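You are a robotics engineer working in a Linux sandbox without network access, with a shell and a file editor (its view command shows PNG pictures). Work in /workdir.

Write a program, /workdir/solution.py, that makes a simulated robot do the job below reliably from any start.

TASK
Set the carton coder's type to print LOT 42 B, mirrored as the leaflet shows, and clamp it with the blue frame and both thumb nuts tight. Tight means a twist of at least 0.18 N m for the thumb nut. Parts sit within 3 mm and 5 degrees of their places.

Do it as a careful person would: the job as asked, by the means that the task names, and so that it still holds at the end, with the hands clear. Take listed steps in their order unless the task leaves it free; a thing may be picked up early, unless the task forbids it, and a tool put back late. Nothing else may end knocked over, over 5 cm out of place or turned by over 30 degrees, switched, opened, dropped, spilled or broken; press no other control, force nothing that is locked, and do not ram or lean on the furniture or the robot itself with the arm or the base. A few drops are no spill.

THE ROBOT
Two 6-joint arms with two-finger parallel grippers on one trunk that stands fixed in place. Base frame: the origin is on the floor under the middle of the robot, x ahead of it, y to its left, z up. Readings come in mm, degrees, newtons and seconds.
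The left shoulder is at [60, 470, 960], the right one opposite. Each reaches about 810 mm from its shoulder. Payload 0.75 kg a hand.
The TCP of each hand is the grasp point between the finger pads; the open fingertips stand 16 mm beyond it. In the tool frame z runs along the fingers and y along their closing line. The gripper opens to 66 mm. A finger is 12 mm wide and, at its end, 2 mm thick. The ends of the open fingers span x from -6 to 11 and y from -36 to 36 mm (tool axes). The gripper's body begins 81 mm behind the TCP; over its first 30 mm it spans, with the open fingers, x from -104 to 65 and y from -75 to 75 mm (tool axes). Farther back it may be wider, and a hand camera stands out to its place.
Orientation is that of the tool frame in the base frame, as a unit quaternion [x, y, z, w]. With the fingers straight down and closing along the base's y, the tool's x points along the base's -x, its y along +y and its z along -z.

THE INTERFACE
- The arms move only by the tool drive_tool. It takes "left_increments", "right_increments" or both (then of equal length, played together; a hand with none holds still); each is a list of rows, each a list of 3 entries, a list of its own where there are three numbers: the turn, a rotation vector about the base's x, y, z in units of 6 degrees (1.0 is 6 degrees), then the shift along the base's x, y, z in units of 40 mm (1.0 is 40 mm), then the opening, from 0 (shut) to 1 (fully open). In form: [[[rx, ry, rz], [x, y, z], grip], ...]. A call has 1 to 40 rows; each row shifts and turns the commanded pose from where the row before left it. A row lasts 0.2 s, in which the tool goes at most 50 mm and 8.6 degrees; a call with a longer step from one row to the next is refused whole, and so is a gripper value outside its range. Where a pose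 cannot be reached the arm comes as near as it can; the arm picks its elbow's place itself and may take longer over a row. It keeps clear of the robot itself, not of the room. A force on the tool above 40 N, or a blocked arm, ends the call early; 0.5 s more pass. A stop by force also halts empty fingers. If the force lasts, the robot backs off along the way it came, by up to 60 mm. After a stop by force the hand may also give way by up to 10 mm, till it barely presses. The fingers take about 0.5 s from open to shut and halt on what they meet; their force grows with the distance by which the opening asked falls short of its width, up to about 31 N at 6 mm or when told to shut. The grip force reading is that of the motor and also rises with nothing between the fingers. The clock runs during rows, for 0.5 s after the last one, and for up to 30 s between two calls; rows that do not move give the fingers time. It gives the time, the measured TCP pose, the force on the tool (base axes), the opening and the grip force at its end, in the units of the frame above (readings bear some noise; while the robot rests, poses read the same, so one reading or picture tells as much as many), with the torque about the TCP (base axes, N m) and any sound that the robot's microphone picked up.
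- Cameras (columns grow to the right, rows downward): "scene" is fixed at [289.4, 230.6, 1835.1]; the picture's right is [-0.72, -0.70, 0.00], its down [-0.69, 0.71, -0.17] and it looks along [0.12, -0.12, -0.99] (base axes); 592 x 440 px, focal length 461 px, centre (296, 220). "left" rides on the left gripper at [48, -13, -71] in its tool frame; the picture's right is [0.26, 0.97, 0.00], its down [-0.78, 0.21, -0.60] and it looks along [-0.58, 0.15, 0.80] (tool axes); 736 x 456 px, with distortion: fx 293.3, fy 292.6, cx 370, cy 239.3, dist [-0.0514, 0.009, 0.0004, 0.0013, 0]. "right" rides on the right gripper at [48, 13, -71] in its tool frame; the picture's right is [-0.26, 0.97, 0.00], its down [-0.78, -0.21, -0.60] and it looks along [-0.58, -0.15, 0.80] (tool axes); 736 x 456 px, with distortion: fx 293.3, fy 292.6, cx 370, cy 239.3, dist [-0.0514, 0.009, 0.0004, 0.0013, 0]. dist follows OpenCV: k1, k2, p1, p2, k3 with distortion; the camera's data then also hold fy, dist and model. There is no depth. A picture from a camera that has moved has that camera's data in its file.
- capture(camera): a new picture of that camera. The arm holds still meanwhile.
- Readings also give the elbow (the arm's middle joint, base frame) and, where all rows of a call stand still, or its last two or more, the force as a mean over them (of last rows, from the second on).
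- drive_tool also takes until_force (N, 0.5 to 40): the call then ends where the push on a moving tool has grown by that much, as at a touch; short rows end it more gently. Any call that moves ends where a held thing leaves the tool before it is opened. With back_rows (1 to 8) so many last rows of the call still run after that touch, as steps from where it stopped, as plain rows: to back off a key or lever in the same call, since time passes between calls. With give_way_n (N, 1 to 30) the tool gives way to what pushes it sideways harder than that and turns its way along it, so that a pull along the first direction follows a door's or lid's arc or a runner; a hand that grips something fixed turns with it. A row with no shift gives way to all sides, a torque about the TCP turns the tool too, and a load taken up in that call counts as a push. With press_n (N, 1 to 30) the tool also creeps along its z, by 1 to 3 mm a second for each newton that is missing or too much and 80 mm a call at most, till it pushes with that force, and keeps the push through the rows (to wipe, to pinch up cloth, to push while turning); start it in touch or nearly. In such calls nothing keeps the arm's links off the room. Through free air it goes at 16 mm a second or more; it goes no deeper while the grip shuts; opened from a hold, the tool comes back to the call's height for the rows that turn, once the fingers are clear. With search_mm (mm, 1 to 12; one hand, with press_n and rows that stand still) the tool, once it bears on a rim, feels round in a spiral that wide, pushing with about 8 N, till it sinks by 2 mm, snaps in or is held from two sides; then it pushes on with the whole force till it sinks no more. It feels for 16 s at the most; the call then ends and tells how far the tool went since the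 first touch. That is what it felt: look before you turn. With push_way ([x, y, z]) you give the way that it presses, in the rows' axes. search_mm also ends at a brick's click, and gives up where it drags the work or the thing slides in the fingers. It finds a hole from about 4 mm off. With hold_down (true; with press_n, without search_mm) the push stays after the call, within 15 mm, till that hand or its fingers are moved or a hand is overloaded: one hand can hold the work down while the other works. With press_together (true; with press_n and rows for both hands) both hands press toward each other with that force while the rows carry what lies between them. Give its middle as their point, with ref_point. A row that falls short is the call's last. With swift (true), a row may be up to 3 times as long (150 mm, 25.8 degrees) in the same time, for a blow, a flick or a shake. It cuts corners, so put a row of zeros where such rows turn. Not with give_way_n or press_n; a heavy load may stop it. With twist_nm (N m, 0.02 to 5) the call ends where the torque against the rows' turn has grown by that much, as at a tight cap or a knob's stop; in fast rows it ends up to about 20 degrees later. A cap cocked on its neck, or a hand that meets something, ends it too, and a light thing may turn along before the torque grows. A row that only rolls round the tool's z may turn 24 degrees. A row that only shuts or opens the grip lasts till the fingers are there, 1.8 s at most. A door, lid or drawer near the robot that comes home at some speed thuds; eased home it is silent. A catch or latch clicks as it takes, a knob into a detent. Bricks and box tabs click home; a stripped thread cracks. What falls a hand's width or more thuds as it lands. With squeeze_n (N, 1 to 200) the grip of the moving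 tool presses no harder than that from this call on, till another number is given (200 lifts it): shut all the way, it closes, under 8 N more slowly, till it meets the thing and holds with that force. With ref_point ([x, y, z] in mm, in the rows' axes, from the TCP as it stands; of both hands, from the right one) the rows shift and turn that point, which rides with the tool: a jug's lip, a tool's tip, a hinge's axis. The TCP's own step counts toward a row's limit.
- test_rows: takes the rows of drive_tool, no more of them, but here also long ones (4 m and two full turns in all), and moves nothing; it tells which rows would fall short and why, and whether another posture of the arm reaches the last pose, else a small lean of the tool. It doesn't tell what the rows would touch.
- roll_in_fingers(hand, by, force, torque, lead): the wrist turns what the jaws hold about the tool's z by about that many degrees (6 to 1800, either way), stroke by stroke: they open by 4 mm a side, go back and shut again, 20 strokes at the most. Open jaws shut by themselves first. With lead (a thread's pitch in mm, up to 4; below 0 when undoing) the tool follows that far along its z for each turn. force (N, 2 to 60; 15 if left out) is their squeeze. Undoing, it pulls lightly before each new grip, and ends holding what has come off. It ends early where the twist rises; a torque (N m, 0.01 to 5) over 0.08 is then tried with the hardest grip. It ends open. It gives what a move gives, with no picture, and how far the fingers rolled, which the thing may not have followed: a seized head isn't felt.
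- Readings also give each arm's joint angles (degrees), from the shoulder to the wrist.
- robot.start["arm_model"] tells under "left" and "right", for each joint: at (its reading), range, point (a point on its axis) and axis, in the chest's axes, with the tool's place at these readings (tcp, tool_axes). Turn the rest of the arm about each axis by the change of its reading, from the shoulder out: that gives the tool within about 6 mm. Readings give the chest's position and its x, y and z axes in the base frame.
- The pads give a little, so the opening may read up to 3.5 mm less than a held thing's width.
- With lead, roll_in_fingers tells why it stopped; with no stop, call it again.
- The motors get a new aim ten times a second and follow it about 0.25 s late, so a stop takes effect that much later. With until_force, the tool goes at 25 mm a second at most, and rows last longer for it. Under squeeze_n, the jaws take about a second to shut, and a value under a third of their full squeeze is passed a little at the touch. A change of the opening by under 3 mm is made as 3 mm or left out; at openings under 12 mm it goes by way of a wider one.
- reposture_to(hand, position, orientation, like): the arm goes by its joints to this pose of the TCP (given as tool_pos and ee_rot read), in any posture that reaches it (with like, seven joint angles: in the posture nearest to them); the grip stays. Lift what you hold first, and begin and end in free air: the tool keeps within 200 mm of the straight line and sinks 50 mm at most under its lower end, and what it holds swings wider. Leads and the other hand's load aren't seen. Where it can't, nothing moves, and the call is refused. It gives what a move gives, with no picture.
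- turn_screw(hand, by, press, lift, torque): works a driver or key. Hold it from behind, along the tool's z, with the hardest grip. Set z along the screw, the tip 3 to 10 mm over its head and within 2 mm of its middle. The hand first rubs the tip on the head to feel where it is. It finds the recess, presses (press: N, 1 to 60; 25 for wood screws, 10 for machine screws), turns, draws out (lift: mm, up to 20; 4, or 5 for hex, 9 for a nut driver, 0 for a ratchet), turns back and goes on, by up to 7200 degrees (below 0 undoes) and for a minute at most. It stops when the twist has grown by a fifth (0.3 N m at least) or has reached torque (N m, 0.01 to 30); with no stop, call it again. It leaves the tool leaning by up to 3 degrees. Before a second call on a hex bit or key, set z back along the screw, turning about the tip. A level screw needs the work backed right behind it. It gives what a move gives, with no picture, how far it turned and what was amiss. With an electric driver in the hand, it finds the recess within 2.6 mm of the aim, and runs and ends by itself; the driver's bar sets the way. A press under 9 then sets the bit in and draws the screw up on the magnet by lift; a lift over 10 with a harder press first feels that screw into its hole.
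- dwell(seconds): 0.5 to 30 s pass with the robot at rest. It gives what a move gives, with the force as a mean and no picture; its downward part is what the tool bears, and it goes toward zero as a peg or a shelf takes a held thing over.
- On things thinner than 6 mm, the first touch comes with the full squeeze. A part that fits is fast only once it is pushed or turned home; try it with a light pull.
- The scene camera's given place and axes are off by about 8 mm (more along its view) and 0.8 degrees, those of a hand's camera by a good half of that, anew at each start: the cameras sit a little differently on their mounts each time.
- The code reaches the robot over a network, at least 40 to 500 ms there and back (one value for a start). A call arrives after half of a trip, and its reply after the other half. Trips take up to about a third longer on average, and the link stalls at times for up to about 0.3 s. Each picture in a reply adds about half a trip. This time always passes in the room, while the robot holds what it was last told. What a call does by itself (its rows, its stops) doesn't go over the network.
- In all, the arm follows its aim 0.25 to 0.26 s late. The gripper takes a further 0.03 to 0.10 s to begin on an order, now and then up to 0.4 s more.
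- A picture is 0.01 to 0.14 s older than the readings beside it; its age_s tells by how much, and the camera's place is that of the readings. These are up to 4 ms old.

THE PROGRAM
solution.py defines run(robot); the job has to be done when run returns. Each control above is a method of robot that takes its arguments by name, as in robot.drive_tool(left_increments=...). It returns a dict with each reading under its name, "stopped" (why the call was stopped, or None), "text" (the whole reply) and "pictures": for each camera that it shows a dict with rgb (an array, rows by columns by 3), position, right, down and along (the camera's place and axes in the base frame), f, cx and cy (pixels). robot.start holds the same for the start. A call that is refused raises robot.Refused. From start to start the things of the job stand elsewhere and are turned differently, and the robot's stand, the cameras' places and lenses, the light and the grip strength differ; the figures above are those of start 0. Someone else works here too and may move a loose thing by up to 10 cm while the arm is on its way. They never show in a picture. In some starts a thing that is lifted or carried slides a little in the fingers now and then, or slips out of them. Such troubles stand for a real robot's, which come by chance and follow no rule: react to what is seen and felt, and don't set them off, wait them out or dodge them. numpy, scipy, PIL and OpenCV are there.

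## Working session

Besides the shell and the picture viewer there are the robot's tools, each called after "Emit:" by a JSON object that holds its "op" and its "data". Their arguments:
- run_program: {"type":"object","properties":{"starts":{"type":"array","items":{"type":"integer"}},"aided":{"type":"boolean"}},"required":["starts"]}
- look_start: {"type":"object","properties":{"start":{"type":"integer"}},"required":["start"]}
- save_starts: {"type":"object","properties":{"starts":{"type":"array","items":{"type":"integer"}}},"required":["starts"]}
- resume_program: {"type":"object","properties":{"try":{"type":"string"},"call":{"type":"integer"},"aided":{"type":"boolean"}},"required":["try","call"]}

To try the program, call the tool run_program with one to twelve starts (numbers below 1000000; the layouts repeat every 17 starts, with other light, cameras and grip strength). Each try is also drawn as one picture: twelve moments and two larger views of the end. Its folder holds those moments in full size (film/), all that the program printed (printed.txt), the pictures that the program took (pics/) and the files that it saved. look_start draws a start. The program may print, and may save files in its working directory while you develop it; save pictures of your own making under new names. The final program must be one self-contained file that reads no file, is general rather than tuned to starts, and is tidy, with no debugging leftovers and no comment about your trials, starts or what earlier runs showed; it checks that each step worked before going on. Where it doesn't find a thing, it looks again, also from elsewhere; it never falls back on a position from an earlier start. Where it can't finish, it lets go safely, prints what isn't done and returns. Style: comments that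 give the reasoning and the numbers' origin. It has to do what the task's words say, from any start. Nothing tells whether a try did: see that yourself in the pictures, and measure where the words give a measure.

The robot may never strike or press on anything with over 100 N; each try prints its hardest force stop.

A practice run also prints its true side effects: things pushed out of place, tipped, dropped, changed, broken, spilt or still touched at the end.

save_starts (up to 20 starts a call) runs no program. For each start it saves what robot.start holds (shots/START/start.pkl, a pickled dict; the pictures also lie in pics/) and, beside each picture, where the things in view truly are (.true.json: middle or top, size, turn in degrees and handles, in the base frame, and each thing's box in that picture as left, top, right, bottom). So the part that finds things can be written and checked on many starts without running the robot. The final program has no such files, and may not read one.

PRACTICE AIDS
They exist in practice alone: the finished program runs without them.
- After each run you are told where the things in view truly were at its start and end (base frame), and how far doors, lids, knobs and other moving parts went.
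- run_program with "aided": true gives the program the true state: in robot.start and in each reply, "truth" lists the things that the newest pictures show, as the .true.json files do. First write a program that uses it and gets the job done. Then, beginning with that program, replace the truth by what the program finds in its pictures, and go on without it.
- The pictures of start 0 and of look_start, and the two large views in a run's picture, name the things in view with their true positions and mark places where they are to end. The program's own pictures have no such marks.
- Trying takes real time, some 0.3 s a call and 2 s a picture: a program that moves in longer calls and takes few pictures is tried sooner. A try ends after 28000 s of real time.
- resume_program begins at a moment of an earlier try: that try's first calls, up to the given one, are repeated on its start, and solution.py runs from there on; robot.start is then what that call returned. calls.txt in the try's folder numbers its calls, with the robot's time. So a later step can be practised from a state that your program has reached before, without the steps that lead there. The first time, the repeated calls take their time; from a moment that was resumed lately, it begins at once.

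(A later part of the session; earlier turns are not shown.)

```bash
cd /workdir && cat src/e_bench.py
```

```text
# ---------------------------------------------------------------- the bench

# The nest is screwed to the bench, so these hold in the holder's frame.
WORK_AREA = np.array([(-405, -216), (330, 170)])     # from the bench's left and front edges on
FIXTURES = [
    (pose(), box(-2000, 2000, -2000, 2000, -500, 0)),         # the table
    (pose(), box(-102, 102, -40, 40, 0, 4)),                  # the nest's plate
    (pose(), box(-90, -58, -28, 28, 0, 15)),                  # its corner stops
    (pose(), box(58, 90, -28, 28, 0, 15)),
    (pose(), box(-83, 83, -21, 21, 0, RIM)),                  # the holder
    (pose(), box(83, 175, -11, 11, 0, 24)),                   # its handle
    (pose(STUD_X), box(-3, 3, -3, 3, 0, STUD_TOP)),
    (pose(-STUD_X), box(-3, 3, -3, 3, 0, STUD_TOP)),
    (pose(363, 50, rz=-45), box(-215, 215, -100, 100, 0, 110)),    # the leaflet, leaning back
    (pose(363, 50, rz=-45), box(-215, 215, -60, 100, 0, 270)),
    (pose(), box(-150, 260, 200, 600, 0, 190)),               # the cartons at the back
    (pose(-205, 114, rz=8), box(-72, 72, -9, 9, 0, 18)),      # the marker pen
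]
TRUNK = obstacle(pose(), box(-300, 185, -700, 700, 0, 825))     # in the base frame
SURE = 0.7                   # a part that agrees this well with its pictures needs no second look
NOMINAL_TABLE = 750.0        # only for the first look; the true height comes from the calibration


def spot_holder(picture):
    """The best match for the holder (score, pose) in a picture laid flat on the table.

    It is a bright bar on a dark blue plate, with a black handle at one end.
    """
    cell = 3.0
    x, y = np.meshgrid(np.arange(60, 900, cell), np.arange(-950, 950, cell))
    floor = np.dstack([x, y, np.full(x.shape, NOMINAL_TABLE + 10)])
    rgb = sample(picture.rgb, picture.project(floor)).astype(np.float32) + 10
    flat = np.dstack([np.log(rgb[..., 0]), np.log(rgb[..., 2] / rgb[..., 0]).clip(-0.2, 0.7)])
    seen = picture.sees(floor)
    flat[~seen] = np.median(flat[seen], axis=0) if seen.any() else 0
    found = []
    for yaw in range(0, 360, 6):
        model = np.zeros((127, 127, 2), np.float32)
        for at, half_x, half_y, shade in [(0, 102, 40, (-1, 0.5)), (0, 83, 21, (0.1, 0)),
                                          (138, 35, 10, (-1.3, 0))]:
            corners = apply(pose(rz=yaw) @ pose(at), rectangle(half_x, half_y, 0))[:, :2]
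            cv2.fillConvexPoly(model, np.int32(corners / cell + 63.5), shade)
        near = cv2.dilate(np.float32(model[..., 0] != 0), np.ones((9, 9)))
        model = (model - model[near > 0].mean(0)) * near[..., None]
        total = sum(cv2.filter2D(flat[..., k], -1, model[..., k]) for k in range(2))
        variance = (cv2.filter2D((flat ** 2).sum(2), -1, near)
                    - (cv2.filter2D(flat, -1, near) ** 2).sum(2) / near.sum())
        score = total / norm(model) / np.sqrt(variance.clip(0) + 0.02 * near.sum())
        _, best, _, (column, row) = cv2.minMaxLoc(score)
        found.append((best, pose(x[row, column], y[row, column], NOMINAL_TABLE, rz=yaw)))
    return max(found, key=lambda candidate: candidate[0])


def fit_holder(picture, guess, slack):
    """The holder's pose in one picture, from a guess that may be `slack` pixels off."""
    red = cv2.GaussianBlur(picture.channel("red"), (0, 0), 1.8)
    slope = np.dstack([cv2.Sobel(red, -1, 1, 0), cv2.Sobel(red, -1, 0, 1)]) / 8
    slope *= (picture.clear / (norm(slope, axis=2) + 5))[..., None]
    shifts = np.mgrid[-slack:slack + 1:2, -slack:slack + 1:2].reshape(2, -1).T
    eye, middle = picture.camera[:3, 3], picture.project(guess[:3, 3])
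    starts = []
    for yaw in (-6, -4, -2, 0, 2, 4, 6):
        m, scores = guess @ pose(rz=yaw), 0
        for edges in holder_edges(apply(inv(m), eye)):
            pixels, normals = in_picture(picture, m, edges)
            scores = scores + (sample(slope, pixels + shifts[:, None]) * normals).sum((1, 2))
        swing = turn_onto(*picture.rays([middle, middle + shifts[scores.argmax()]]))
        starts.append((scores.max(), pose(*eye) @ swing @ pose(*-eye) @ m))
    start = max(starts, key=lambda s: s[0])[1]
    # The long sides say nothing about the place along them, so try some.
    return max((fit(holder_edges, start @ pose(along), [picture], (10, 10, 15, 3, 3, 3), (8, 5, 3, 2))
                for along in (-8, 0, 8)), key=lambda f: f.share)


class Bench:
    """Both arms, what they know of the bench, and how they move and look about over it."""

    def __init__(self, robot):
        self.robot = robot
        self.arms = [Arm(robot, "left"), Arm(robot, "right")]
        self.workers = []            # the arms that reach the holder and are calibrated
        self.holder = None
        self.room = None             # over the work area: the distance to anything but bare table
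        self.parts = []              # loose parts, the spare type too
        self.fitted = []             # parts that are in their places
        self.sightings = []          # (picture, holder pose in the camera frame, weights)

    @property
    def table(self):
        return self.holder[2, 3]

    def obstacles(self, without=()):
        parts = [part for part in self.parts + self.fitted if part not in without]
        return ([obstacle(self.holder @ m, corners) for m, corners in FIXTURES] + [TRUNK]
                + [obstacle(part.pose, solid) for part in parts for solid in part.kind.solids])

    # ---- moving about

    @staticmethod
    def parking_pose(arm):
        """High in front of the arm's own shoulder, out of the other arm's way."""
        return shifted(DOWN, SHOULDER[arm.side] + (190, 0, 90))

    def park(self, arm):
        if not arm.parked:
            self.swing(arm, self.parking_pose(arm))
            arm.parked = True

    def swing(self, arm, target):
        """Go by the joints to a pose in free air, on the lowest arch that clears everything.

        Low, because a part that slips out of the fingers should not fall far.
        """
        strays = obstacle(raised(self.holder, 18), FIXTURES[0][1])     # a part may have been moved
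        obstacles = self.obstacles(without=[arm.held]) + [strays]
        load = apply(arm.hold, arm.held.kind.corners) if arm.held else ()
        opening = max(arm.opening, arm.grip * FULL_OPENING)
        ends = np.array([arm.tool, target])
        arches = []
        for level in ends[:, 2, 3].min() + np.arange(0, 330, 10):
            first, last = tops = np.array([raised(end, max(level - end[2, 3], 0)) for end in ends])
            if arches and (inverse(arm.side, tops)[:, 2] < np.minimum(inverse(arm.side, ends)[:, 2], 30)).any():
                break                # any higher would stretch the elbow
            across = np.linspace(*inverse(arm.side, tops), 60)
            gap = clearance(forward(arm.side, across), opening, obstacles, load).min()
            arches.append((gap - level / 100, np.vstack([inverse(arm.side, between(arm.tool, first)), across,
                                                         inverse(arm.side, between(last, target))])))
            if gap > 20:
                break
        arm.follow(max(arches, key=lambda arch: arch[0])[1])

    def travel(self, arm, target):
        for other in self.arms:
            if other is not arm:
                self.park(other)
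        self.swing(arm, target)

    def viewpoints(self, arm, point, ranges):
        """Tool poses within reach, in free air, whose camera looks down on a point."""
        turns = np.array([pose(rz=azimuth) @ DOWN @ pose(ry=tilt) @ pose(rx=roll)
                          for azimuth in range(0, 360, 20) for tilt in (-20, 0, 20, 40)
                          for roll in (-22, 0, 22)])
        tools = []
        for length in ranges:
            for rise in (0.1, 0.4):          # between the fingertips, or in the free half above them
                ahead = apply(arm.mount, unit(np.array([0, -rise, 1])) * length)
                tools.append(shifted(turns, point - turns[:, :3, :3] @ ahead))
        tools = np.vstack(tools)
        steep = unit((tools @ arm.mount)[:, :3, 3] - point)[:, 2] > 0.7
        tools = tools[steep & (strain(arm, tools) < 0.5)]
        return tools[clearance(tools, FULL_OPENING, self.obstacles()) > 28]

    def best_view(self, point, ranges, merit, arms=None):
        """Take the picture of a point with the highest `merit(arm, tools)`, less a toll on travel."""
        choices = []
        for arm in arms or self.workers:
            tools = self.viewpoints(arm, point, ranges)
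            if len(tools):
                way = abs(inverse(arm.side, tools) - arm.joints).max(1)
                worth = merit(arm, tools) - way / 900 - 0.1 * arm.parked
                choices.append((worth.max(), arm, tools[worth.argmax()]))
        if not choices:
            return None
        _, arm, tool = max(choices, key=lambda choice: choice[0])
        arm.grip = 1.0
        try:
            self.travel(arm, tool)
        except Trouble as trouble:       # a picture from wherever the hand got to is still of use
            print(trouble)
        return arm.look()

    # ---- finding the holder and calibrating on it

    def wide_pictures(self):
        """The scene camera's picture; then, should that not do, a sweep with each hand."""
        yield Picture(self.robot.capture(camera="scene")["pictures"]["scene"])
        for swing in (55, 25, -5, -35):
            for arm in self.arms:
                q = inverse(arm.side, shifted(self.parking_pose(arm), (120, 0, 20)))
                q[0] = swing if arm.side == "right" else -swing
                arm.command(forward(arm.side, q))
                picture = arm.look()
                self.start_parked(arm)
                yield picture

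    def start_parked(self, arm):
        arm.command(self.parking_pose(arm))
        arm.parked = True

    def find_holder(self):
        for arm in self.arms:
            self.start_parked(arm)
        for picture in self.wide_pictures():
            score, guess = spot_holder(picture)
            arms = sorted(self.arms, key=lambda arm: norm(SHOULDER[arm.side] - guess[:3, 3]))
            if score > 0.35 and self.confirm_holder(arms[0], guess):
                self.workers = [arm for arm in arms if self.calibrate(arm)]
                if self.workers:
                    return
            self.start_parked(arms[0])
        raise Trouble("the type holder is not to be seen")

    def confirm_holder(self, arm, guess):
        """Check a guess by hand camera, from above the tallest thing on the bench (265 mm)."""
        way = guess[:3, 3] - SHOULDER[arm.side]
        out = np.clip(norm(way[:2]) - 110, 200, 490)
        arm.command(pose(*SHOULDER[arm.side], rz=heading(way)) @ pose(out, 0, 100) @ DOWN)
        arm.parked = False
        score, self.holder = spot_holder(arm.look())
        return score > 0.45

    def calibrate(self, arm):
        """Look at the holder from very different postures and work out the arm's errors."""
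        def merit(_, tools):
            q = inverse(arm.side, tools)[:, None]
            novelty = norm((q - np.array(postures or [arm.joints])) / (40, 30, 50, 50, 50, 170), axis=2).min(1)
            if arm.window is None:           # the fingers need bright table behind them
                return 0.1 * len(postures) * novelty - tools[:, 2, 2] - (tools @ arm.mount)[:, 2, 2]
            border = apply(self.holder, loop(rectangle(110, 45, 5), "", 30).points)
            return novelty + 6 * arm.would_see(tools, border).mean(1).clip(0, 0.85)

        postures, good = [], 0
        while good < 7 and len(postures) < 5 + good:
            # Until the arm's errors are roughly known, it keeps its distance.
            picture = self.best_view(self.holder[:3, 3], [180, 250] if good else [280], merit, [arm])
            if picture is None:
                break
            postures.append(arm.joints)
            if arm.window is None:
                if not arm.measure_mount():
                    continue
                picture = arm.look()
            found = fit_holder(picture, self.holder, 44 if good < 2 else 20)
            note("holder", arm.side, found.share, found.count, six(inv(self.holder) @ found.pose), arm.joints.round())
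            if found.share > 0.7 and found.count > 70:
                self.add_sighting(picture, found)
                good += 1
        return good >= 4

    def add_sighting(self, picture, found):
        """Refit the joint offsets, camera mounts and holder pose to all views of the holder."""
        # Edges are good to 0.3 pixel; the arm repeats to about 0.25 mm and 0.1 degree.
        doubt = (inv(found.information / 0.3 ** 2 + 1e-4 * np.eye(6))
                 + np.diag([0.25] * 3 + [0.1] * 3) ** 2)
        self.sightings.append((picture, inv(picture.camera) @ found.pose, np.linalg.cholesky(inv(doubt)).T))
        arms = [arm for arm in self.arms if any(p.arm is arm for p, _, _ in self.sightings)]
        start = self.holder
        # The heavy joints read within a degree and the wrist within three; the fingers have
        # already given the mount to about half a millimetre.
        likely = np.array([0.7, 0.7, 0.7, 2.5, 2.5, 2.5, 0.4, 0.4, 0.4, 0.25, 0.25, 0.25])

        def misfit(x):
            self.holder = start @ pose(*x[:3], rz=x[3])
            errors = []
            for arm, own in zip(arms, x[4:].reshape(-1, 12)):
                arm.offsets, arm.mount = own[:6], pose(*own[6:]) @ arm.finger_mount
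                readings, seen, weights = map(np.array, zip(*(
                    (p.reading, m, w) for p, m, w in self.sightings if p.arm is arm)))
                off = inv(self.holder) @ forward(arm.side, readings + arm.offsets) @ arm.mount @ seen
                off = np.c_[off[:, :3, 3], np.degrees(Rotation.from_matrix(off[:, :3, :3]).as_rotvec())]
                errors += [np.einsum("nij,nj->ni", weights, off).ravel(), own / likely]
            return np.concatenate(errors)

        first = np.concatenate([np.zeros(4)] + [np.r_[arm.offsets, np.zeros(6)] for arm in arms])
        misfit(least_squares(misfit, first, loss="soft_l1", f_scale=2, max_nfev=30).x)
        for p, _, _ in self.sightings:
            p.camera = forward(p.arm.side, p.reading + p.arm.offsets) @ p.arm.mount

    # ---- finding the loose parts

    def work_area(self, cell, z):
        """A grid of base-frame points over the free part of the bench."""
        x, y = np.meshgrid(*(np.arange(low, high, cell) for low, high in WORK_AREA.T))
        return apply(self.holder, np.dstack([x, y, np.full(x.shape, z)]))

    @staticmethod
    def overlooks(eyes, points, within):
        """Whether points are near enough to a camera, and less than 50 degrees off its plumb line."""
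        way = eyes - points
        return (norm(way, axis=-1) < within) & (unit(way)[..., 2] > 0.64)

    def overview(self, points, pictures):
        """Add pictures until each of the points shows in two of them."""
        for _ in range(10):
            need = 2 - sum((p.sees(points) & self.overlooks(p.camera[:3, 3], points, 430)
                            for p in pictures), np.zeros(len(points)))
            wanted = points[need > 0]
            if len(wanted) <= 0.02 * len(points):
                break

            def coverage(arm, tools):
                eyes = (tools @ arm.mount)[:, None, :3, 3]
                share = (arm.would_see(tools, wanted) & self.overlooks(eyes, wanted, 430)).mean(1)
                for p in pictures:           # a second look is worth most from somewhere else
                    share *= (norm(eyes[:, 0] - p.camera[:3, 3], axis=1) / 90).clip(0, 1)
                return share

            crowd = norm(wanted[:, None] - wanted, axis=2) < 170
            middle = wanted[crowd[crowd.sum(1).argmax()]].mean(0)
            picture = self.best_view(middle, [270], coverage)
            if picture is None:              # out of every camera's reach
                points = points[norm(points - middle, axis=1) > 120]
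            else:
                pictures.append(picture)

    def colour_map(self, pictures, stuff, z):
        """How much of a colour the pictures agree on at height z, on a 2 mm grid."""
        grid = self.work_area(2, z)
        total, views = np.zeros((2,) + grid.shape[:2])
        for p in pictures:
            weight = p.sees(grid) & self.overlooks(p.camera[:3, 3], grid, 430)
            total += weight * sample(p.channel(stuff), p.project(grid))
            views += weight
        return grid, total / np.maximum(views, 1)

    def spots(self, pictures, stuff):
        """Places on the table where a part of this colour seems to be, the clearest first."""
        grid, colour = self.colour_map(pictures, stuff, 17)
        if stuff == "paint":
            count, labels, stats, _ = cv2.connectedComponentsWithStats(np.uint8(colour > 0.5))
            return [grid[labels == k].mean(0) - (0, 0, 5) for k in range(1, count)
                    if stats[k, cv2.CC_STAT_AREA] > 400]
        blob = cv2.GaussianBlur(colour, (0, 0), 2.5)
        if stuff == "dark":          # only round spots, which leaves out the bench's edge and the nest
            wide = cv2.GaussianBlur(colour, (0, 0), 4, borderType=cv2.BORDER_REPLICATE)
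            xx, yy, xy = (cv2.Sobel(wide, -1, *order) / 4 for order in ((2, 0), (0, 2), (1, 1)))
            blob = 45 * (-(xx + yy) / 2 - np.hypot((xx - yy) / 2, xy))      # 1 for a nut on its own
            blob *= distance(grid, [obstacle(self.holder @ m, c) for m, c in FIXTURES[2:]]) > 5
        peaks = (blob == cv2.dilate(blob, np.ones((9, 9)))) & (blob > 0.33)
        peaks[[0, -1]] = peaks[:, [0, -1]] = False
        spots = list(grid[peaks][np.argsort(-blob[peaks])] - (0, 0, 17))
        if stuff == "dark" and self.fitted:          # a nut may have been dropped onto its stud
            spots += [apply(self.holder, (x, 0, THREAD_START)) for x in (STUD_X, -STUD_X)]
        return spots

    def close_ups(self, spot, size, pictures):
        """Two near pictures of a spot from different sides, taking new ones where needed."""
        around = spot + np.r_[circle(size, 0, count=8), circle(size, FACE_Z, count=8)]
        within = 215 + size
        chosen = []

        def apart(eyes):
            return np.all([unit(eyes - spot) @ unit(p.camera[:3, 3] - spot) < 0.93 for p in chosen], axis=0)

        def merit(arm, tools):
            eyes = (tools @ arm.mount)[:, :3, 3]
            return (2 * arm.would_see(tools, around).mean(1) + apart(eyes)
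                    + unit(eyes - spot)[:, 2].clip(0, 0.9) - norm(eyes - spot, axis=1) / 400)

        for p in sorted(pictures, key=lambda p: norm(p.camera[:3, 3] - spot)):
            eye = p.camera[:3, 3]
            if len(chosen) < 2 and self.overlooks(eye, spot, within) and apart(eye) and p.sees(around).mean() > 0.85:
                chosen.append(p)
        while len(chosen) < 2:
            picture = self.best_view(spot, [within - 60, within - 10], merit)
            if picture is None:
                break
            chosen.append(picture)
            pictures.append(picture)
        return chosen

    def examine(self, kinds, spot, pictures, known):
        """The part at a spot and the views that show it, or None where no camera gets near."""
        results = []
        for _ in range(2):
            views = self.close_ups(spot, kinds[0].size, pictures)
            if not views:
                break
            part = recognise(kinds, spot, views, known)
            note("spot", spot.round(), part.kind.name, part.score, part.middle, round(lean(part.pose)))
            note("VIEWS", spot, views, kinds[0].stuff, self.holder)
            results.append((part, views))
            if part.score > SURE or part.score < 0.4 and part.kind is NUT:
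                break
            # It may have been moved between the pictures, so take two new ones.
            spot, pictures = np.r_[part.middle[:2], spot[2]] if part.score > 0.4 else spot, []
        return max(results, key=lambda result: result[0].score, default=(None, None))

    def survey(self, around=None, pictures=()):
        """Find the loose parts afresh: on the whole bench, or within 135 mm of a point."""
        def inside(points):
            return np.full(np.shape(points)[:-1], True) if around is None else (
                norm((points - around)[..., :2], axis=-1) < 135)

        def missing(kinds, parts):
            return [kind for kind in kinds if sum(p.kind is kind for p in parts) < 1 + (kind is NUT)]

        pictures = list(pictures)
        points = self.work_area(35, 15).reshape(-1, 3)
        self.overview(points[inside(points) & (distance(points + (0, 0, 40), self.obstacles()) > 0)], pictures)
        known = self.fitted + [part for part in self.parts if not inside(part.middle)]
        for kinds in [FRAME], list(BLOCKS.values()), [NUT]:
            seen = {}
            for spot in self.spots(pictures, kinds[0].stuff):
                others = known + list(seen)
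                if not missing(kinds, known + [part for part in seen if part.score > SURE]):
                    break
                if inside(spot) and not any(part.covers(np.r_[spot[:2], part.middle[2]]) for part in others):
                    part, views = self.examine(missing(kinds, self.fitted), spot, pictures, others)
                    # Much else is black, but a doubtful block still counts as an obstacle.
                    if part and part.score > (0.6 if part.kind is NUT else 0.35):
                        seen[part] = views
            # There is one block of each kind, so a lying one is what the standing ones leave over.
            for part in sorted(seen, key=lambda part: -part.score - 0.25 * part.kind.legible(part.pose)):
                left = missing(kinds, known)
                if left:
                    known.append(part if part.kind in left else
                                 recognise(left, np.r_[part.middle[:2], self.table], seen[part], known))
        self.parts = known[len(self.fitted):]
        note("parts", *["%s %.2f %d," % (p.kind.name, p.score, lean(p.pose)) for p in self.parts])
        if around is None:
            bare = self.colour_map(pictures, "bare", 4)[1] > 0.6
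            self.room = 2 * cv2.distanceTransform(np.pad(np.uint8(bare), 1), cv2.DIST_L2, 5)[1:-1, 1:-1]
```

```bash
cd /workdir && cat src/f_hand.py
```

```text
# ---------------------------------------------------------------- picking and carrying

HOVER = 32.0         # height of a last look: the fingertips just clear a standing block
PLAY = 13.0          # the jaws open by this much more than the part is wide
EMPTY = 8.0          # jaws that shut farther hold nothing: the narrowest part is 12 mm
SIGHT = 28.0         # the camera sees the pads at this angle to the fingers
REGRIP = 2.0         # what putting a part down and taking it anew costs, in units of strain
HANDY = 430.0        # this far from its shoulder a hand can point down and lean every way


def awkwardness(tools):
    """The cost of a leaning hand, and of a flat view, which measures a part badly."""
    slant, sight = 180 - lean(tools), 180 - lean(tools @ pose(ry=-SIGHT))
    return (slant / 55) ** 2 + ((sight - 45).clip(0) / 35) ** 2


class Handler(Bench):
    """Picks parts up and carries them, putting them down on the way where one grip won't do."""

    def __init__(self, robot):
        super().__init__(robot)
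        self.failures = []           # tool poses at which something went wrong
        self.focus = None            # the part being worked on

    def grip_costs(self, part, poses):
        """How awkward each grip is with the part at each pose: an array (poses, arms, grips)."""
        tools = poses[:, None] @ part.kind.grips
        costs = np.stack([strain(arm, tools) + strain(arm, raised(tools, HOVER)) + awkwardness(tools)
                          for arm in self.workers], 1)
        possible = np.isfinite(costs).any(1) & (lean(tools) > 119) & (abs(tools[..., 2, 1]) < 0.4)
        gaps = np.full(possible.shape, -np.inf)
        for width in set(part.kind.widths):
            these = possible & (part.kind.widths == width)
            gaps[these] = clearance(tools[these], width + PLAY, self.obstacles(without=[part]))
        crowding = np.where(gaps > 0, 2 * (1 - gaps.clip(0, 6) / 6) ** 2, np.inf)
        for failure in self.failures:        # whatever the cause was, another grip may avoid it
            near = norm((tools - failure)[..., :2, 3], axis=-1) < 20
            crowding += 1.5 * (near & (norm((tools - failure)[..., :3, :3], axis=(-2, -1)) < 0.5))
        return costs + (crowding + part.kind.risks)[:, None]

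    def resting_places(self, part):
        """Poses in which the part could be put down on bare table, in front of the pen's row."""
        rests = part.kind.rests[:1] if lean(part.pose) < 30 else part.kind.rests
        rows = range(-180, 91, 15 if part.kind is FRAME else 45)     # few strips are wide enough for it
        local = np.array([pose(x, y, rz=yaw) @ rest for x in range(-360, 181, 45) for y in rows
                          for rest in rests
                          for yaw in ([0] if part.kind is NUT and abs(rest[2, 2]) > 0.9 else range(0, 360, 30))])
        corners = np.r_[part.kind.corners, [part.kind.middle]] @ np.swapaxes(local[:, :3, :3], 1, 2) + local[:, None, :3, 3]
        others = self.obstacles(without=[part])[1:]          # all but the table
        room = np.minimum(sample(self.room, (corners[..., :2] - WORK_AREA[0]) / 2),
                          distance(apply(self.holder, corners), others))
        return self.holder @ local[room.min(1) > 16]

    def plan(self, part, final):
        """The cheapest way to get the part into one of the final grips (costs by arm and grip).

        Returns the arm (None if there is no way), its grip, and the tool pose to put the
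        part down at (None if that grip is a final one).
        """
        taking = self.grip_costs(part, part.pose[None])[0]
        for a, arm in enumerate(self.workers):
            if arm.held:
                taking[:] = np.inf
                taking[a, arm.grip_index] = 0
        # A lying block may be the wrong way round, so it has to be stood up and read first.
        direct = np.where(part.kind.legible(part.pose), final, np.inf)
        indirect = np.full(final.shape, np.inf)
        if (taking + direct).min() > REGRIP:
            places = self.resting_places(part)
            there = self.grip_costs(part, places)
            finishing = np.where(part.kind.legible(places)[:, None, None], final, np.inf)
            # A part that is let go leaning by up to 22 degrees falls onto its rest by itself.
            order = np.arange(len(part.kind.grips))
            nearby = (order + np.arange(-3, 4)[:, None]).clip(0, order[-1])
            leaning = there[..., nearby] + 0.15 * np.arange(-3, 4)[:, None] ** 2
            for _ in range(3):
                rest = (there + np.minimum(finishing, indirect)).min((1, 2), initial=np.inf)
                detours = leaning.min(2) + REGRIP + rest[:, None, None]
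                indirect = detours.min(0, initial=np.inf)
        onward = np.minimum(direct, indirect)
        total = taking + onward
        a, g = np.unravel_index(total.argmin(), total.shape)
        note("plan", part.kind.name, self.workers[a].side, g // len(TILTS), TILTS[g % len(TILTS)], taking[a, g], onward[a, g], final.min())
        if np.isinf(total[a, g]):
            return None, None, None
        if onward[a, g] == direct[a, g]:
            return self.workers[a], g, None
        place = detours[:, a, g].argmin()
        return self.workers[a], g, places[place] @ part.kind.grips[nearby[leaning[place, a, :, g].argmin(), g]]

    def fetch(self, part, final):
        """Get the part into one of the final grips.  Returns the arm that holds it."""
        self.focus = part
        for _ in range(6):
            arm, grip, stopover = self.plan(part, final)
            if arm is None:
                self.free_hands()
                self.draw_nearer(part)
                break
            if not arm.held:
                self.pick(arm, part, grip)
            if stopover is None:
                return arm
            unread = not part.kind.legible(part.pose)
            self.put_down(arm, stopover)
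            if unread and not arm.held:
                self.read_type(part, arm.look())
        raise Trouble(f"the {part.kind.name} does not come into a grip that fits it")

    def draw_nearer(self, part):
        """Pinch a part that no square grip reaches in any way at all, and move it to a handy place."""
        others, own = self.obstacles(without=[part]), [obstacle(part.pose, part.kind.corners)]
        tools = np.array([grip_at(part.middle + (0, 0, 2), azimuth, tilt)
                          for azimuth in range(0, 360, 10) for tilt in TILTS[abs(TILTS) <= 60]])
        openings = np.arange(36, 67, 6)      # the narrowest that fits is the most nearly square
        fits = [np.where((clearance(tools, opening, own) > 3) & (clearance(tools, opening, others) > 0),
                         opening / 10, np.inf) for opening in openings]
        costs = np.array([fits + strain(arm, tools) + awkwardness(tools) for arm in self.workers])
        spots = self.resting_places(part)[:, :3, 3]
        if np.isinf(costs.min()) or not len(spots):
            raise Trouble(f"no hand gets at the {part.kind.name}")
        a, o, t = np.unravel_index(costs.argmin(), costs.shape)
        arm, tool = self.workers[a], tools[t]
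        ends = np.array([shifted(tool, (spot - part.middle) * (1, 1, 0)) for spot in spots])
        costs = (strain(arm, ends) + abs(norm((spots - SHOULDER[arm.side])[:, :2], axis=1) - HANDY) / 50
                 + norm(spots - part.middle, axis=1) / 200 - clearance(ends, FULL_OPENING, others[1:]).clip(None, 20) / 4)
        note("draw nearer", part.kind.name, arm.side, openings[o], 180 - lean(tool), ends[costs.argmin(), :3, 3])
        arm.grip = openings[o] / FULL_OPENING
        self.travel(arm, raised(tool, HOVER + 10))
        arm.settle(raised(tool, 24), 2.5)
        arm.line(tool, 0.2, free=False)
        arm.set_opening(0)
        arm.held, arm.hold = part, inv(arm.tool) @ part.pose
        arm.line(raised(arm.tool, HOVER), 0.3)
        self.put_down(arm, ends[costs.argmin()], look=False)

    def read_type(self, block, picture):
        """See how a block has come to rest, and that it is the one it was taken for."""
        others = self.fitted + [part for part in self.parts if part is not block]
        seen, _ = self.examine(list(BLOCKS.values()), np.r_[block.middle[:2], self.table], [picture], others)
        if seen and seen.kind is not block.kind and not seen.kind.legible(seen.pose):
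            seen, _ = self.examine([block.kind], np.r_[seen.middle[:2], self.table], [picture], others)
        if not seen or seen.kind is not block.kind or seen.score < 0.5:
            self.survey()
            raise Trouble(f"the {block.kind.name} is not where it was put")
        block.pose = seen.pose

    def measure(self, part, picture, slack=8):
        """Update a part's pose from a near picture, which shows its place better than its lean."""
        _, pixel = likeness(part.kind, part.pose, picture, slack)
        guess = shifted(part.pose, picture.on_level(pixel, part.middle[2])[0] - part.middle)
        found = max((fit(part.kind.edges, m, [picture], (2, 2, 1, 1, 1, 3), (8, 4, 2)) for m in (guess, part.pose)),
                    key=lambda f: f.count)
        note("PIC", "measure", picture, part.middle, 40 + 50 * (part.kind is FRAME), [(part.kind.edges, found.pose)])
        note("measure", part.kind.name, found.share, found.count, six(inv(part.pose) @ found.pose))
        if found.share < 0.58 or found.count < 25:
            raise Trouble(f"the {part.kind.name} is not where it was")
        part.pose = found.pose
        rest = part.kind.settled(part.pose, self.table)
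        if lean(inv(rest) @ part.pose) < 4.5:
            part.pose = shifted(rest, part.middle - apply(rest, part.kind.middle))

    def pick(self, arm, part, index):
        grip, width = part.kind.grips[index], part.kind.widths[index]
        arm.grip = 1.0
        self.travel(arm, raised(part.pose @ grip, HOVER + 10))
        self.measure(part, arm.look())
        target = part.pose @ grip
        arm.grip = (width + PLAY) / FULL_OPENING
        arm.line(raised(target, 18))
        arm.settle(raised(target, 18), 2.5)
        arm.line(target, 0.2, free=part.kind is not FRAME)
        note("at grip", arm.miss(target))
        if part.kind is not FRAME:
            arm.settle(target, 1.6)
        arm.shut_on(part.kind.name, width)
        note("shut", arm.miss(target), arm.opening, width)
        # The jaws centre and square the part; along the pads it stays where it was.
        x, _, z, _, pitch, _ = six(pose(*-PAD) @ inv(arm.tool) @ target @ pose(*PAD))
        arm.held, arm.hold = part, pose(*PAD) @ pose(x, 0, z, ry=pitch) @ pose(*-PAD) @ inv(grip)
        arm.grip_index = index
        arm.line(raised(arm.tool, HOVER), 0.3)
        self.check_hold(arm, arm.look())

    @staticmethod
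    def check_hold(arm, picture):
        """Measure how the part sits in the fingers, as it may have slid.

        A shift across the camera's line of sight shows plainly.  Depth and pitch do not,
        so they change only if that makes the fit clearly better.
        """
        def best_fit(depth, pitch):
            return max((fit(moved(kind.edges, local), pads, [picture], (1.5, 0.5, depth, 0.2, pitch, 0.2),
                            (10, 5, 3, 2), pads @ pose(slide)) for slide in (0, -4, 4)), key=lambda f: f.share)

        kind, pads = arm.held.kind, arm.tool @ pose(*PAD, ry=-SIGHT)
        local = inv(pads) @ arm.tool @ arm.hold
        found, free = best_fit(0.2, 0.2), best_fit(1, 2)
        note("hold", kind.name, found.share, six(inv(pads) @ found.pose)[[0, 2, 4]], free.share, six(inv(pads) @ free.pose)[[0, 2, 4]])
        if free.share > found.share + 0.12:
            found = free
        note("PIC", "hold", picture, pads[:3, 3], 30, [(kind.edges, found.pose @ local), (kind.edges, pads @ local)])
        if arm.opening < EMPTY or found.share < 0.45:
            raise Trouble(f"the {kind.name} is not in the fingers as it was gripped")
        arm.hold = inv(arm.tool) @ found.pose @ local

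    @staticmethod
    def let_go(arm, rest):
        """Open and lift the hand; `rest` is the pose in which the part is expected to stay."""
        arm.relax()
        arm.held.pose, arm.held = rest, None
        arm.set_opening(arm.opening + PLAY)
        arm.line(raised(arm.tool, HOVER), 0.3)

    def put_down(self, arm, tool, look=True):
        part = arm.held
        self.travel(arm, raised(tool, 36))
        if look:
            self.check_hold(arm, arm.look())
        tool = raised(tool, self.table - apply(tool @ arm.hold, part.kind.corners)[:, 2].min())
        arm.line(raised(tool, -4), 0.2, free=False)
        note("put down", arm.miss(tool))
        if look and arm.miss(tool)[2] > 6:        # something is there after all: strike the place off
            cell = (apply(inv(self.holder) @ tool, PAD)[:2] - WORK_AREA[0]) / 2
            cv2.circle(self.room, tuple(map(int, cell)), 25, 0, -1)
            arm.line(raised(arm.tool, HOVER), 0.3)
        else:
            self.let_go(arm, part.kind.settled(arm.tool @ arm.hold, self.table))

    def put_aside(self, arm):
        """Put the held part down on the nearest free place."""
        tools = raised(self.resting_places(arm.held), 4) @ inv(arm.hold)      # the fingertips may touch first
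        gaps = clearance(tools, arm.opening + PLAY, self.obstacles(without=[arm.held]))
        costs = (strain(arm, tools) + awkwardness(tools) - gaps.clip(None, 8) / 4
                 + norm((tools - arm.tool) / (2, 2, 2, 200), axis=(1, 2)))
        if not np.isfinite(costs).any():
            raise Trouble(f"there is no room to put the {arm.held.kind.name} down")
        self.put_down(arm, tools[costs.argmin()], look=False)

    def free_hands(self):
        for arm in self.workers:
            if arm.held and arm.opening > EMPTY:
                self.put_aside(arm)
            elif arm.held:
                self.let_go(arm, arm.tool @ arm.hold)
            elif arm.tool[2, 3] < self.table + 100:
                arm.relax()
                arm.set_opening(arm.opening + (PLAY if arm.grip == 0 else 0))
                arm.line(raised(arm.tool, HOVER), 0.3)

    def withdraw(self):
        """End with both hands empty and well clear of the bench."""
        try:
            self.free_hands()
            for arm in self.workers:
                self.park(arm)
        except Trouble as trouble:
            print(f"The hands are not clear: {trouble}")
```

```bash
cd /workdir && cat src/g_job.py
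```

```text
# ---------------------------------------------------------------- turning a nut

TIGHT = 0.21                 # the task's 0.18 N m, and 0.03 for the noise of the reading
SEATED = 0.15                # a free nut takes under 0.1 N m
FREE_TURNS = 5.6             # a nut comes down on the frame after six turns or a little more


class Spanner:
    """One hand at one nut, which it turns stroke by stroke round the stud's axis."""

    def __init__(self, arm, nut, grip, yaw, longest):
        self.arm, self.nut, self.grip, self.yaw, self.longest = arm, nut, grip, yaw, longest
        self.angle = 0               # where in its stroke the hand is

    def place(self, angle):
        return pose(*self.nut.pose[:3, 3], rz=self.yaw - angle)

    def arc(self, end, step, press=0):
        """The joint path from the hand's present angle to another."""
        angles = np.linspace(self.angle, end, 1 + max(1, round(abs(end - self.angle) / step)))
        self.angle = end
        return inverse(self.arm.side, raised([self.place(angle) for angle in angles], -press) @ self.grip)

    def stroke(self, start, length, **limit):
        """Take hold, turn clockwise and let go.  Returns whether the limit on twist was met."""
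        arm, resisted = self.arm, False
        arm.follow(np.vstack([arm.joints, self.arc(start, 5)]))
        arm.settle(self.place(start) @ self.grip, 3)
        arm.shut_on(NUT.name, NUT.width)
        try:
            if length > 25:          # 4 mm too deep is 1 N, which starts the thread
                arm.follow(np.vstack([arm.joints, self.arc(start + length, 5, 4)]), free=False, **limit)
            else:
                arm.wring(self.arc(start + length, 3), **limit)
        except Resisted:
            self.angle = start + length / 2
            self.angle -= six(inv(self.place(self.angle)) @ arm.tool @ inv(self.grip))[5]
            resisted = True
        before = self.nut.turns
        self.nut.turns += (self.angle - start) / 360
        self.nut.pose = raised(self.nut.pose, min(before, 6) - min(self.nut.turns, 6))       # 1 mm a turn
        note("TRU", arm, self.place(self.angle), inv(self.grip), 360 * self.nut.turns, limit.get("twist_nm", 0), int(resisted), round(self.angle - start))
        arm.set_opening(NUT.width + PLAY)
        return resisted

    def run_down(self):
        """Turn until the nut resists twice in a row.

        Fingers that slip far roll off the nut, so the strokes are short where it may resist.
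        """
        resisted = 0
        while resisted < 2 and self.nut.turns < 7.5:
            length = 24 if resisted else np.clip(360 * (FREE_TURNS - self.nut.turns), 24, self.longest)
            resisted = resisted + 1 if self.stroke(0, length, twist_nm=SEATED) else 0

    def wring(self, rounds):
        """Twist as hard as the fingers hold, from three places in the 30 degrees between knurls."""
        for start in (0, 6, 12) * rounds:
            self.stroke(start, 18)

    def tighten(self):
        """Returns whether the nut has stood the twist that makes it tight."""
        self.run_down()
        self.wring(3)                # the frame bends, so the nut yields for up to 90 degrees more
        for start in (0, 6, 0, 6):
            stood = self.stroke(start, 24, twist_nm=TIGHT)
            self.wring(2)            # after a stop the wrist swings back, which may loosen the nut
            if stood:
                return True
        return False


# ---------------------------------------------------------------- the job

ROLLS = (0, -4, 4, -8, 8)    # blocks and frame have the play to go in leaning: 30 mm more reach
ORDER = [BLOCKS[name] for name in ROW] + [FRAME, NUT, NUT]


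class Job(Handler):
    """The leaflet's steps: the four blocks, the frame, then each nut put on and tightened."""

    def __init__(self, robot):
        super().__init__(robot)
        self.tight = []              # the nuts that are known to be tight

    def undone(self):
        return ([f"the {kind.name} is not in its place" for kind in ORDER[len(self.fitted):]]
                + ["a nut is not tight"] * (2 - len(self.tight)))

    def work(self):
        """Take step after step.  After a trouble, free the hands, look again and go on."""
        troubles = 0
        while self.undone():
            note("STATE", self, len(self.fitted), troubles)
            try:
                if troubles:
                    self.recover()
                self.next_step()
                troubles = 0
            except Trouble as trouble:
                note("TROUBLE", trouble)
                troubles += 1
                self.failures += [arm.tool for arm in self.workers if not arm.parked]
                if troubles > 9 or len(self.failures) > 30:
                    raise
                print(f"Trying again: {trouble}")

    def next_step(self):
        if self.fitted and self.fitted[-1].kind is NUT and self.fitted[-1] not in self.tight:
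            self.focus = self.fitted[-1]
            self.tighten(self.focus)
        else:
            kind = ORDER[len(self.fitted)]
            self.focus = self.wanted(kind)
            {FRAME: self.set_frame, NUT: self.set_nut}.get(kind, self.set_block)(self.focus)

    def wanted(self, kind):
        """The loose part of this kind, looking for it again if it is not known."""
        if not any(part.kind is kind for part in self.parts):
            self.survey()
        known = [part for part in self.parts if part.kind is kind]
        if not known:
            raise Trouble(f"the {kind.name} is not to be seen")
        return max(known, key=lambda part: part.score)

    def recover(self):
        """Free the hands and look at what is now where the trouble was."""
        self.free_hands()
        misplaced = self.first_misplaced([])
        if misplaced:                # it has to be set anew, and so has all that came after it
            first = self.fitted.index(misplaced)
            self.fitted, self.parts = self.fitted[:first], self.parts + self.fitted[first:]
            self.survey(misplaced.middle)
        if self.focus in self.parts:
            self.survey(self.focus.middle)

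    # ---- putting parts in their places

    def sight_holder(self, arm, picture):
        """Where this picture has the holder: the calibration's last error drops out."""
        for part in self.fitted + [Part(arm.held.kind, arm.tool @ arm.hold, 1)]:
            for solid in part.kind.solids:
                picture.hide(apply(part.pose, solid), 4)
        found = fit(pocket_edges, self.holder, [picture], (2, 2, 1.5, 0.4, 0.4, 0.6), (8, 5, 3, 2))
        note("PIC", "sight", picture, arm.tool[:3, 3], 65, [(pocket_edges, found.pose)])
        note("sight", found.share, found.count, six(inv(self.holder) @ found.pose))
        return found.pose if found.count > 15 else self.holder

    def hover(self, arm, place):
        """Bring the held part to a pose in the holder's frame and see how things really stand."""
        self.travel(arm, self.holder @ place @ inv(arm.hold))
        picture = arm.look()
        self.check_hold(arm, picture)
        return self.sight_holder(arm, picture)

    @staticmethod
    def seat(arm, goal, depth):
        """Lower the held part by `depth` to its goal; if it lands on a rim, stir it till it drops.

        The arm gives 4 mm a newton, so aiming a few millimetres too deep is a light push.
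        The spiral's turns are 0.6 mm apart, which is less than any part's play.
        """
        def tool(x, y, z, yaw=0):
            return shifted(goal @ pose(rz=yaw), (x, y, z)) @ inv(arm.hold)

        arm.line(tool(0, 0, depth + 4), 0.3, free=False)
        arm.line(tool(0, 0, depth - 6), 0.1, free=False)
        for half_turn in range(14):
            level = (arm.tool @ arm.hold)[2, 3] - goal[2, 3]
            note("seat", six(inv(goal) @ arm.tool @ arm.hold), arm.opening)
            if level < depth / 2:        # from there it drops home, should the fingers hold it up
                arm.line(tool(0, 0, -5), 0.15, free=False)
                note("seat", six(inv(goal) @ arm.tool @ arm.hold), arm.opening)
                return norm(arm.miss(tool(0, 0, 0))[:2]) < 6         # else it went down beside a stud
            level -= 1 + max(depth - level - 1, 0)                   # where it sinks, follow it
            t = half_turn + np.linspace(0, 1, 12)
            spiral = [tool(r * np.cos(a), r * np.sin(a), level, 0.3 * r * np.sin(1.4 * a))
                      for r, a in zip(1 + 0.3 * t, np.pi * t)]
            arm.follow(inverse(arm.side, np.array(spiral)) + arm.pressing(1.2), 0.04, free=False)
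        return False

    def bring(self, part, places, tolls=0):
        """Fetch a part for the handiest of these places (holder frame): the arm, and which one.

        Whatever a mishap has left on the holder is cleared away first.
        """
        for other in self.parts:
            if other is not part and (abs(apply(inv(self.holder), other.middle)[:2]) < (STUD_X - 15, 20)).all():
                self.put_aside(self.fetch(other, np.zeros((len(self.workers), len(other.kind.grips)))))
        costs = self.grip_costs(part, self.holder @ places) + tolls
        if np.isinf(costs.min()):
            raise Trouble(f"no hand reaches the place of the {part.kind.name}")
        arm = self.fetch(part, costs.min(0))
        note("STATE", self, part.kind.name)
        return arm, costs[:, self.workers.index(arm), arm.grip_index].argmin()

    def set_block(self, part):
        """Stand a block in the pocket 4 mm behind the row and slide it up toward the handle.

        Where the arm is short of reach, the block stays at a stop that leaves 23 mm for the
        next one, which then pushes it on.
        """
        half = part.kind.length / 2
        row = [(other, (inv(self.holder) @ other.pose)[0, 3]) for other in self.fitted]
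        home = POCKET_END - sum(other.kind.length for other in self.fitted) - half
        if self.lies_at(part, (home, 0, FLOOR)) and self.holder[:3, 0] @ part.pose[:3, 0] > 0.98:
            return self.count_in(part, pose(home, 0, FLOOR), [])
        touch = min([home] + [x - other.kind.length / 2 - half for other, x in row])
        stops, rolls = np.array([(stop, roll) for stop in (home, min(home, 23 + half - POCKET_END))
                                 for roll in ROLLS]).T
        entries = np.array([pose(min(stop, touch) - 4, 0, FLOOR, rx=roll) for stop, roll in zip(stops, rolls)])
        ends = np.array([pose(stop + 4, 0, FLOOR, rx=roll) for stop, roll in zip(stops, rolls)])
        tolls = (np.stack([strain(arm, self.holder @ ends[:, None] @ part.kind.grips) for arm in self.workers], 1)
                 + (0.3 * (stops < home) + abs(rolls) / 5)[:, None, None]
                 + np.where(part.kind.widths == 18, 0, np.inf))      # by the flanks: the ends must be free
        arm, choice = self.bring(part, entries, tolls)
        entry, stop = entries[choice], stops[choice]
        snug = entry[0, 3] - half < 1 - POCKET_END       # the last block goes down along its neighbour
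        note("entry", entry[0, 3], stop, home, rolls[choice], snug)
        for _ in range(3):
            holder = self.hover(arm, raised(entry, FACE_Z + 6))
            arm.line(holder @ raised(entry, RIM - FLOOR + 6) @ inv(arm.hold), 0.3)
            if self.seat(arm, holder @ entry @ pose(4.5 * snug), RIM - FLOOR):
                break
        else:
            raise Trouble(f"the {part.kind.name} does not go into the pocket")
        for beyond in (4, 8):
            level = (inv(holder) @ arm.tool @ arm.hold)[2, 3]
            arm.line(holder @ pose(stop + beyond, 0, level - 2, rx=rolls[choice]) @ inv(arm.hold), 0.1, free=False)
            reached = min((inv(holder) @ arm.tool @ arm.hold)[0, 3], home)
            note("pushed", six(inv(holder @ pose(stop, 0, FLOOR)) @ arm.tool @ arm.hold))
            if reached > stop - 1:
                break
        front = reached + half
        for other, x in reversed(row):
            other.pose = self.holder @ pose(max(x, front + other.kind.length / 2), 0, FLOOR)
            front += other.kind.length
        self.leave(arm, pose(reached, 0, FLOOR))

    def set_frame(self, part):
        if self.lies_at(part, (0, 0, FLOOR + FOOT)):
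            return self.count_in(part, pose(0, 0, FLOOR + FOOT), [])
        places = np.array([pose(0, 0, FLOOR + FOOT, rz=yaw) @ pose(rx=roll) for yaw in (0, 180) for roll in ROLLS])
        # Raised, because the fingertips are meant to come down on the holder's rim.
        arm, choice = self.bring(part, raised(places, 4), lean(places)[:, None, None] / 5)
        self.slip_over_studs(arm, places[choice])

    def set_nut(self, part):
        studs = [x for x in (STUD_X, -STUD_X) if not any(self.lies_at(nut, (x, 0)) for nut in self.tight)]
        for x in studs:
            for nut in self.parts:
                if nut.kind is NUT and self.lies_at(nut, (x, 0)):        # it was left or fell there
                    return self.count_in(nut, pose(x, 0, nut.pose[2, 3] - self.table), [])
        places = np.array([pose(studs[0], 0, THREAD_START, rz=yaw) for yaw in range(0, 360, 15)])
        arm, choice = self.bring(part, places)
        self.slip_over_studs(arm, places[choice])

    def lies_at(self, part, point):
        """Whether a part was seen upright at a point, or over one, in the holder's frame."""
        return norm((inv(self.holder) @ part.pose)[:len(point), 3] - point) < 4 and lean(part.pose) < 15

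    def slip_over_studs(self, arm, place):
        depth = STUD_TOP - place[2, 3]
        for _ in range(3):
            if self.seat(arm, self.hover(arm, raised(place, depth + 11)) @ place, depth):
                return self.leave(arm, pose(*place[:3, 3], rz=heading(place[:, 0])))
        raise Trouble(f"the {arm.held.kind.name} does not go over the stud")

    def leave(self, arm, place):
        part = arm.held
        self.let_go(arm, self.holder @ place)
        self.count_in(part, place, [arm.look()])

    def count_in(self, part, place, pictures):
        part.pose = self.holder @ place
        self.parts.remove(part)
        self.fitted.append(part)
        self.inspect(pictures)

    def inspect(self, pictures):
        misplaced = self.first_misplaced(pictures)
        if misplaced:
            raise Trouble(f"the {misplaced.kind.name} does not sit in its place")

    def first_misplaced(self, pictures):
        """Check every part that a hand may have shifted: all of them until a nut holds them."""
        nuts = [part for part in self.fitted if part.kind is NUT]
        return next((part for part in nuts or self.fitted
                     if part not in self.tight and not self.sits(part, pictures)), None)

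    def sits(self, part, pictures):
        """Whether views from two sides show a part at its pose, and a block the right way round.

        The limits are the task's 3 mm and 5 degrees, and 1.5 mm for the error of the views.
        """
        views = self.close_ups(part.pose[:3, 3], part.kind.size - 6, pictures)
        found, reversed_ = (fit(part.kind.marks, part.pose @ pose(rz=yaw), views, (3, 3, 3, 2, 2, 4), (8, 4, 2))
                            for yaw in (0, 180))
        off = inv(part.pose) @ found.pose
        for view in views: note("PIC", "check%d" % views.index(view), view, part.middle, 40 + 50 * (part.kind is FRAME), [(part.kind.marks, found.pose)])
        note("inspect", part.kind.name, found.share, found.count, six(off), reversed_.share)
        return found.share > max(0.5, reversed_.share - 0.12) and norm(off[:3, 3]) < 4.5 and lean(off) < 5

    # ---- tightening

    def spanner_for(self, nut):
        """The arm, grip, first heading and length of stroke that turn a nut with most ease."""
        yaws, spans = np.arange(0, -360, -15), (2, 3, 4, 6, 8, 12)
        low = np.r_[nut.pose[:2, 3], self.table + THREAD_END]
        costs = self.grip_costs(nut, np.array([pose(*low, rz=yaw) for yaw in yaws]))[..., :len(TILTS)]
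        strokes = np.array([np.max([np.roll(costs, -k, 0) for k in range(span + 1)], 0) + 3 / span
                            for span in spans]) + (TILTS / 40) ** 2
        if np.isinf(strokes.min()):
            raise Trouble("no hand can turn the nut")
        span, first, a, g = np.unravel_index(strokes.argmin(), strokes.shape)
        note("strokes", self.workers[a].side, TILTS[g], 15 * spans[span], strokes.min())
        return Spanner(self.workers[a], nut, NUT.grips[g], yaws[first], 15 * spans[span])

    def tighten(self, nut):
        spanner = self.spanner_for(nut)
        arm, level = spanner.arm, nut.pose[2, 3]
        arm.grip = 1.0
        self.travel(arm, raised(spanner.place(0), HOVER + 10) @ spanner.grip)
        self.measure(nut, arm.look(), 3)
        nut.pose = pose(*nut.pose[:2, 3], level)
        arm.grip = (NUT.width + PLAY) / FULL_OPENING
        arm.settle(spanner.place(0) @ spanner.grip, 1.6)
        proven = spanner.tighten()
        arm.line(raised(arm.tool, HOVER), 0.3)
        nut.pose[2, 3] = self.table + THREAD_END
        self.inspect([arm.look()])
        if not proven:
            print("A nut is down and as tight as the fingers can turn it, but its twist is not proven.")
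        self.tight.append(nut)


def run(robot):
    job = Job(robot)
    try:
        job.find_holder()
        job.survey(pictures=[picture for picture, _, _ in job.sightings])
        job.work()
    except Exception as trouble:         # whatever went wrong, the hands still have to let go
        note("CRASH" * (not isinstance(trouble, Trouble)), "GIVE UP", __import__("traceback").format_exc())
        print(f"Giving up: {trouble}.  Not done: {', '.join(job.undone())}.")
    note("STATE", job, "end", job.undone())
    job.withdraw()
```

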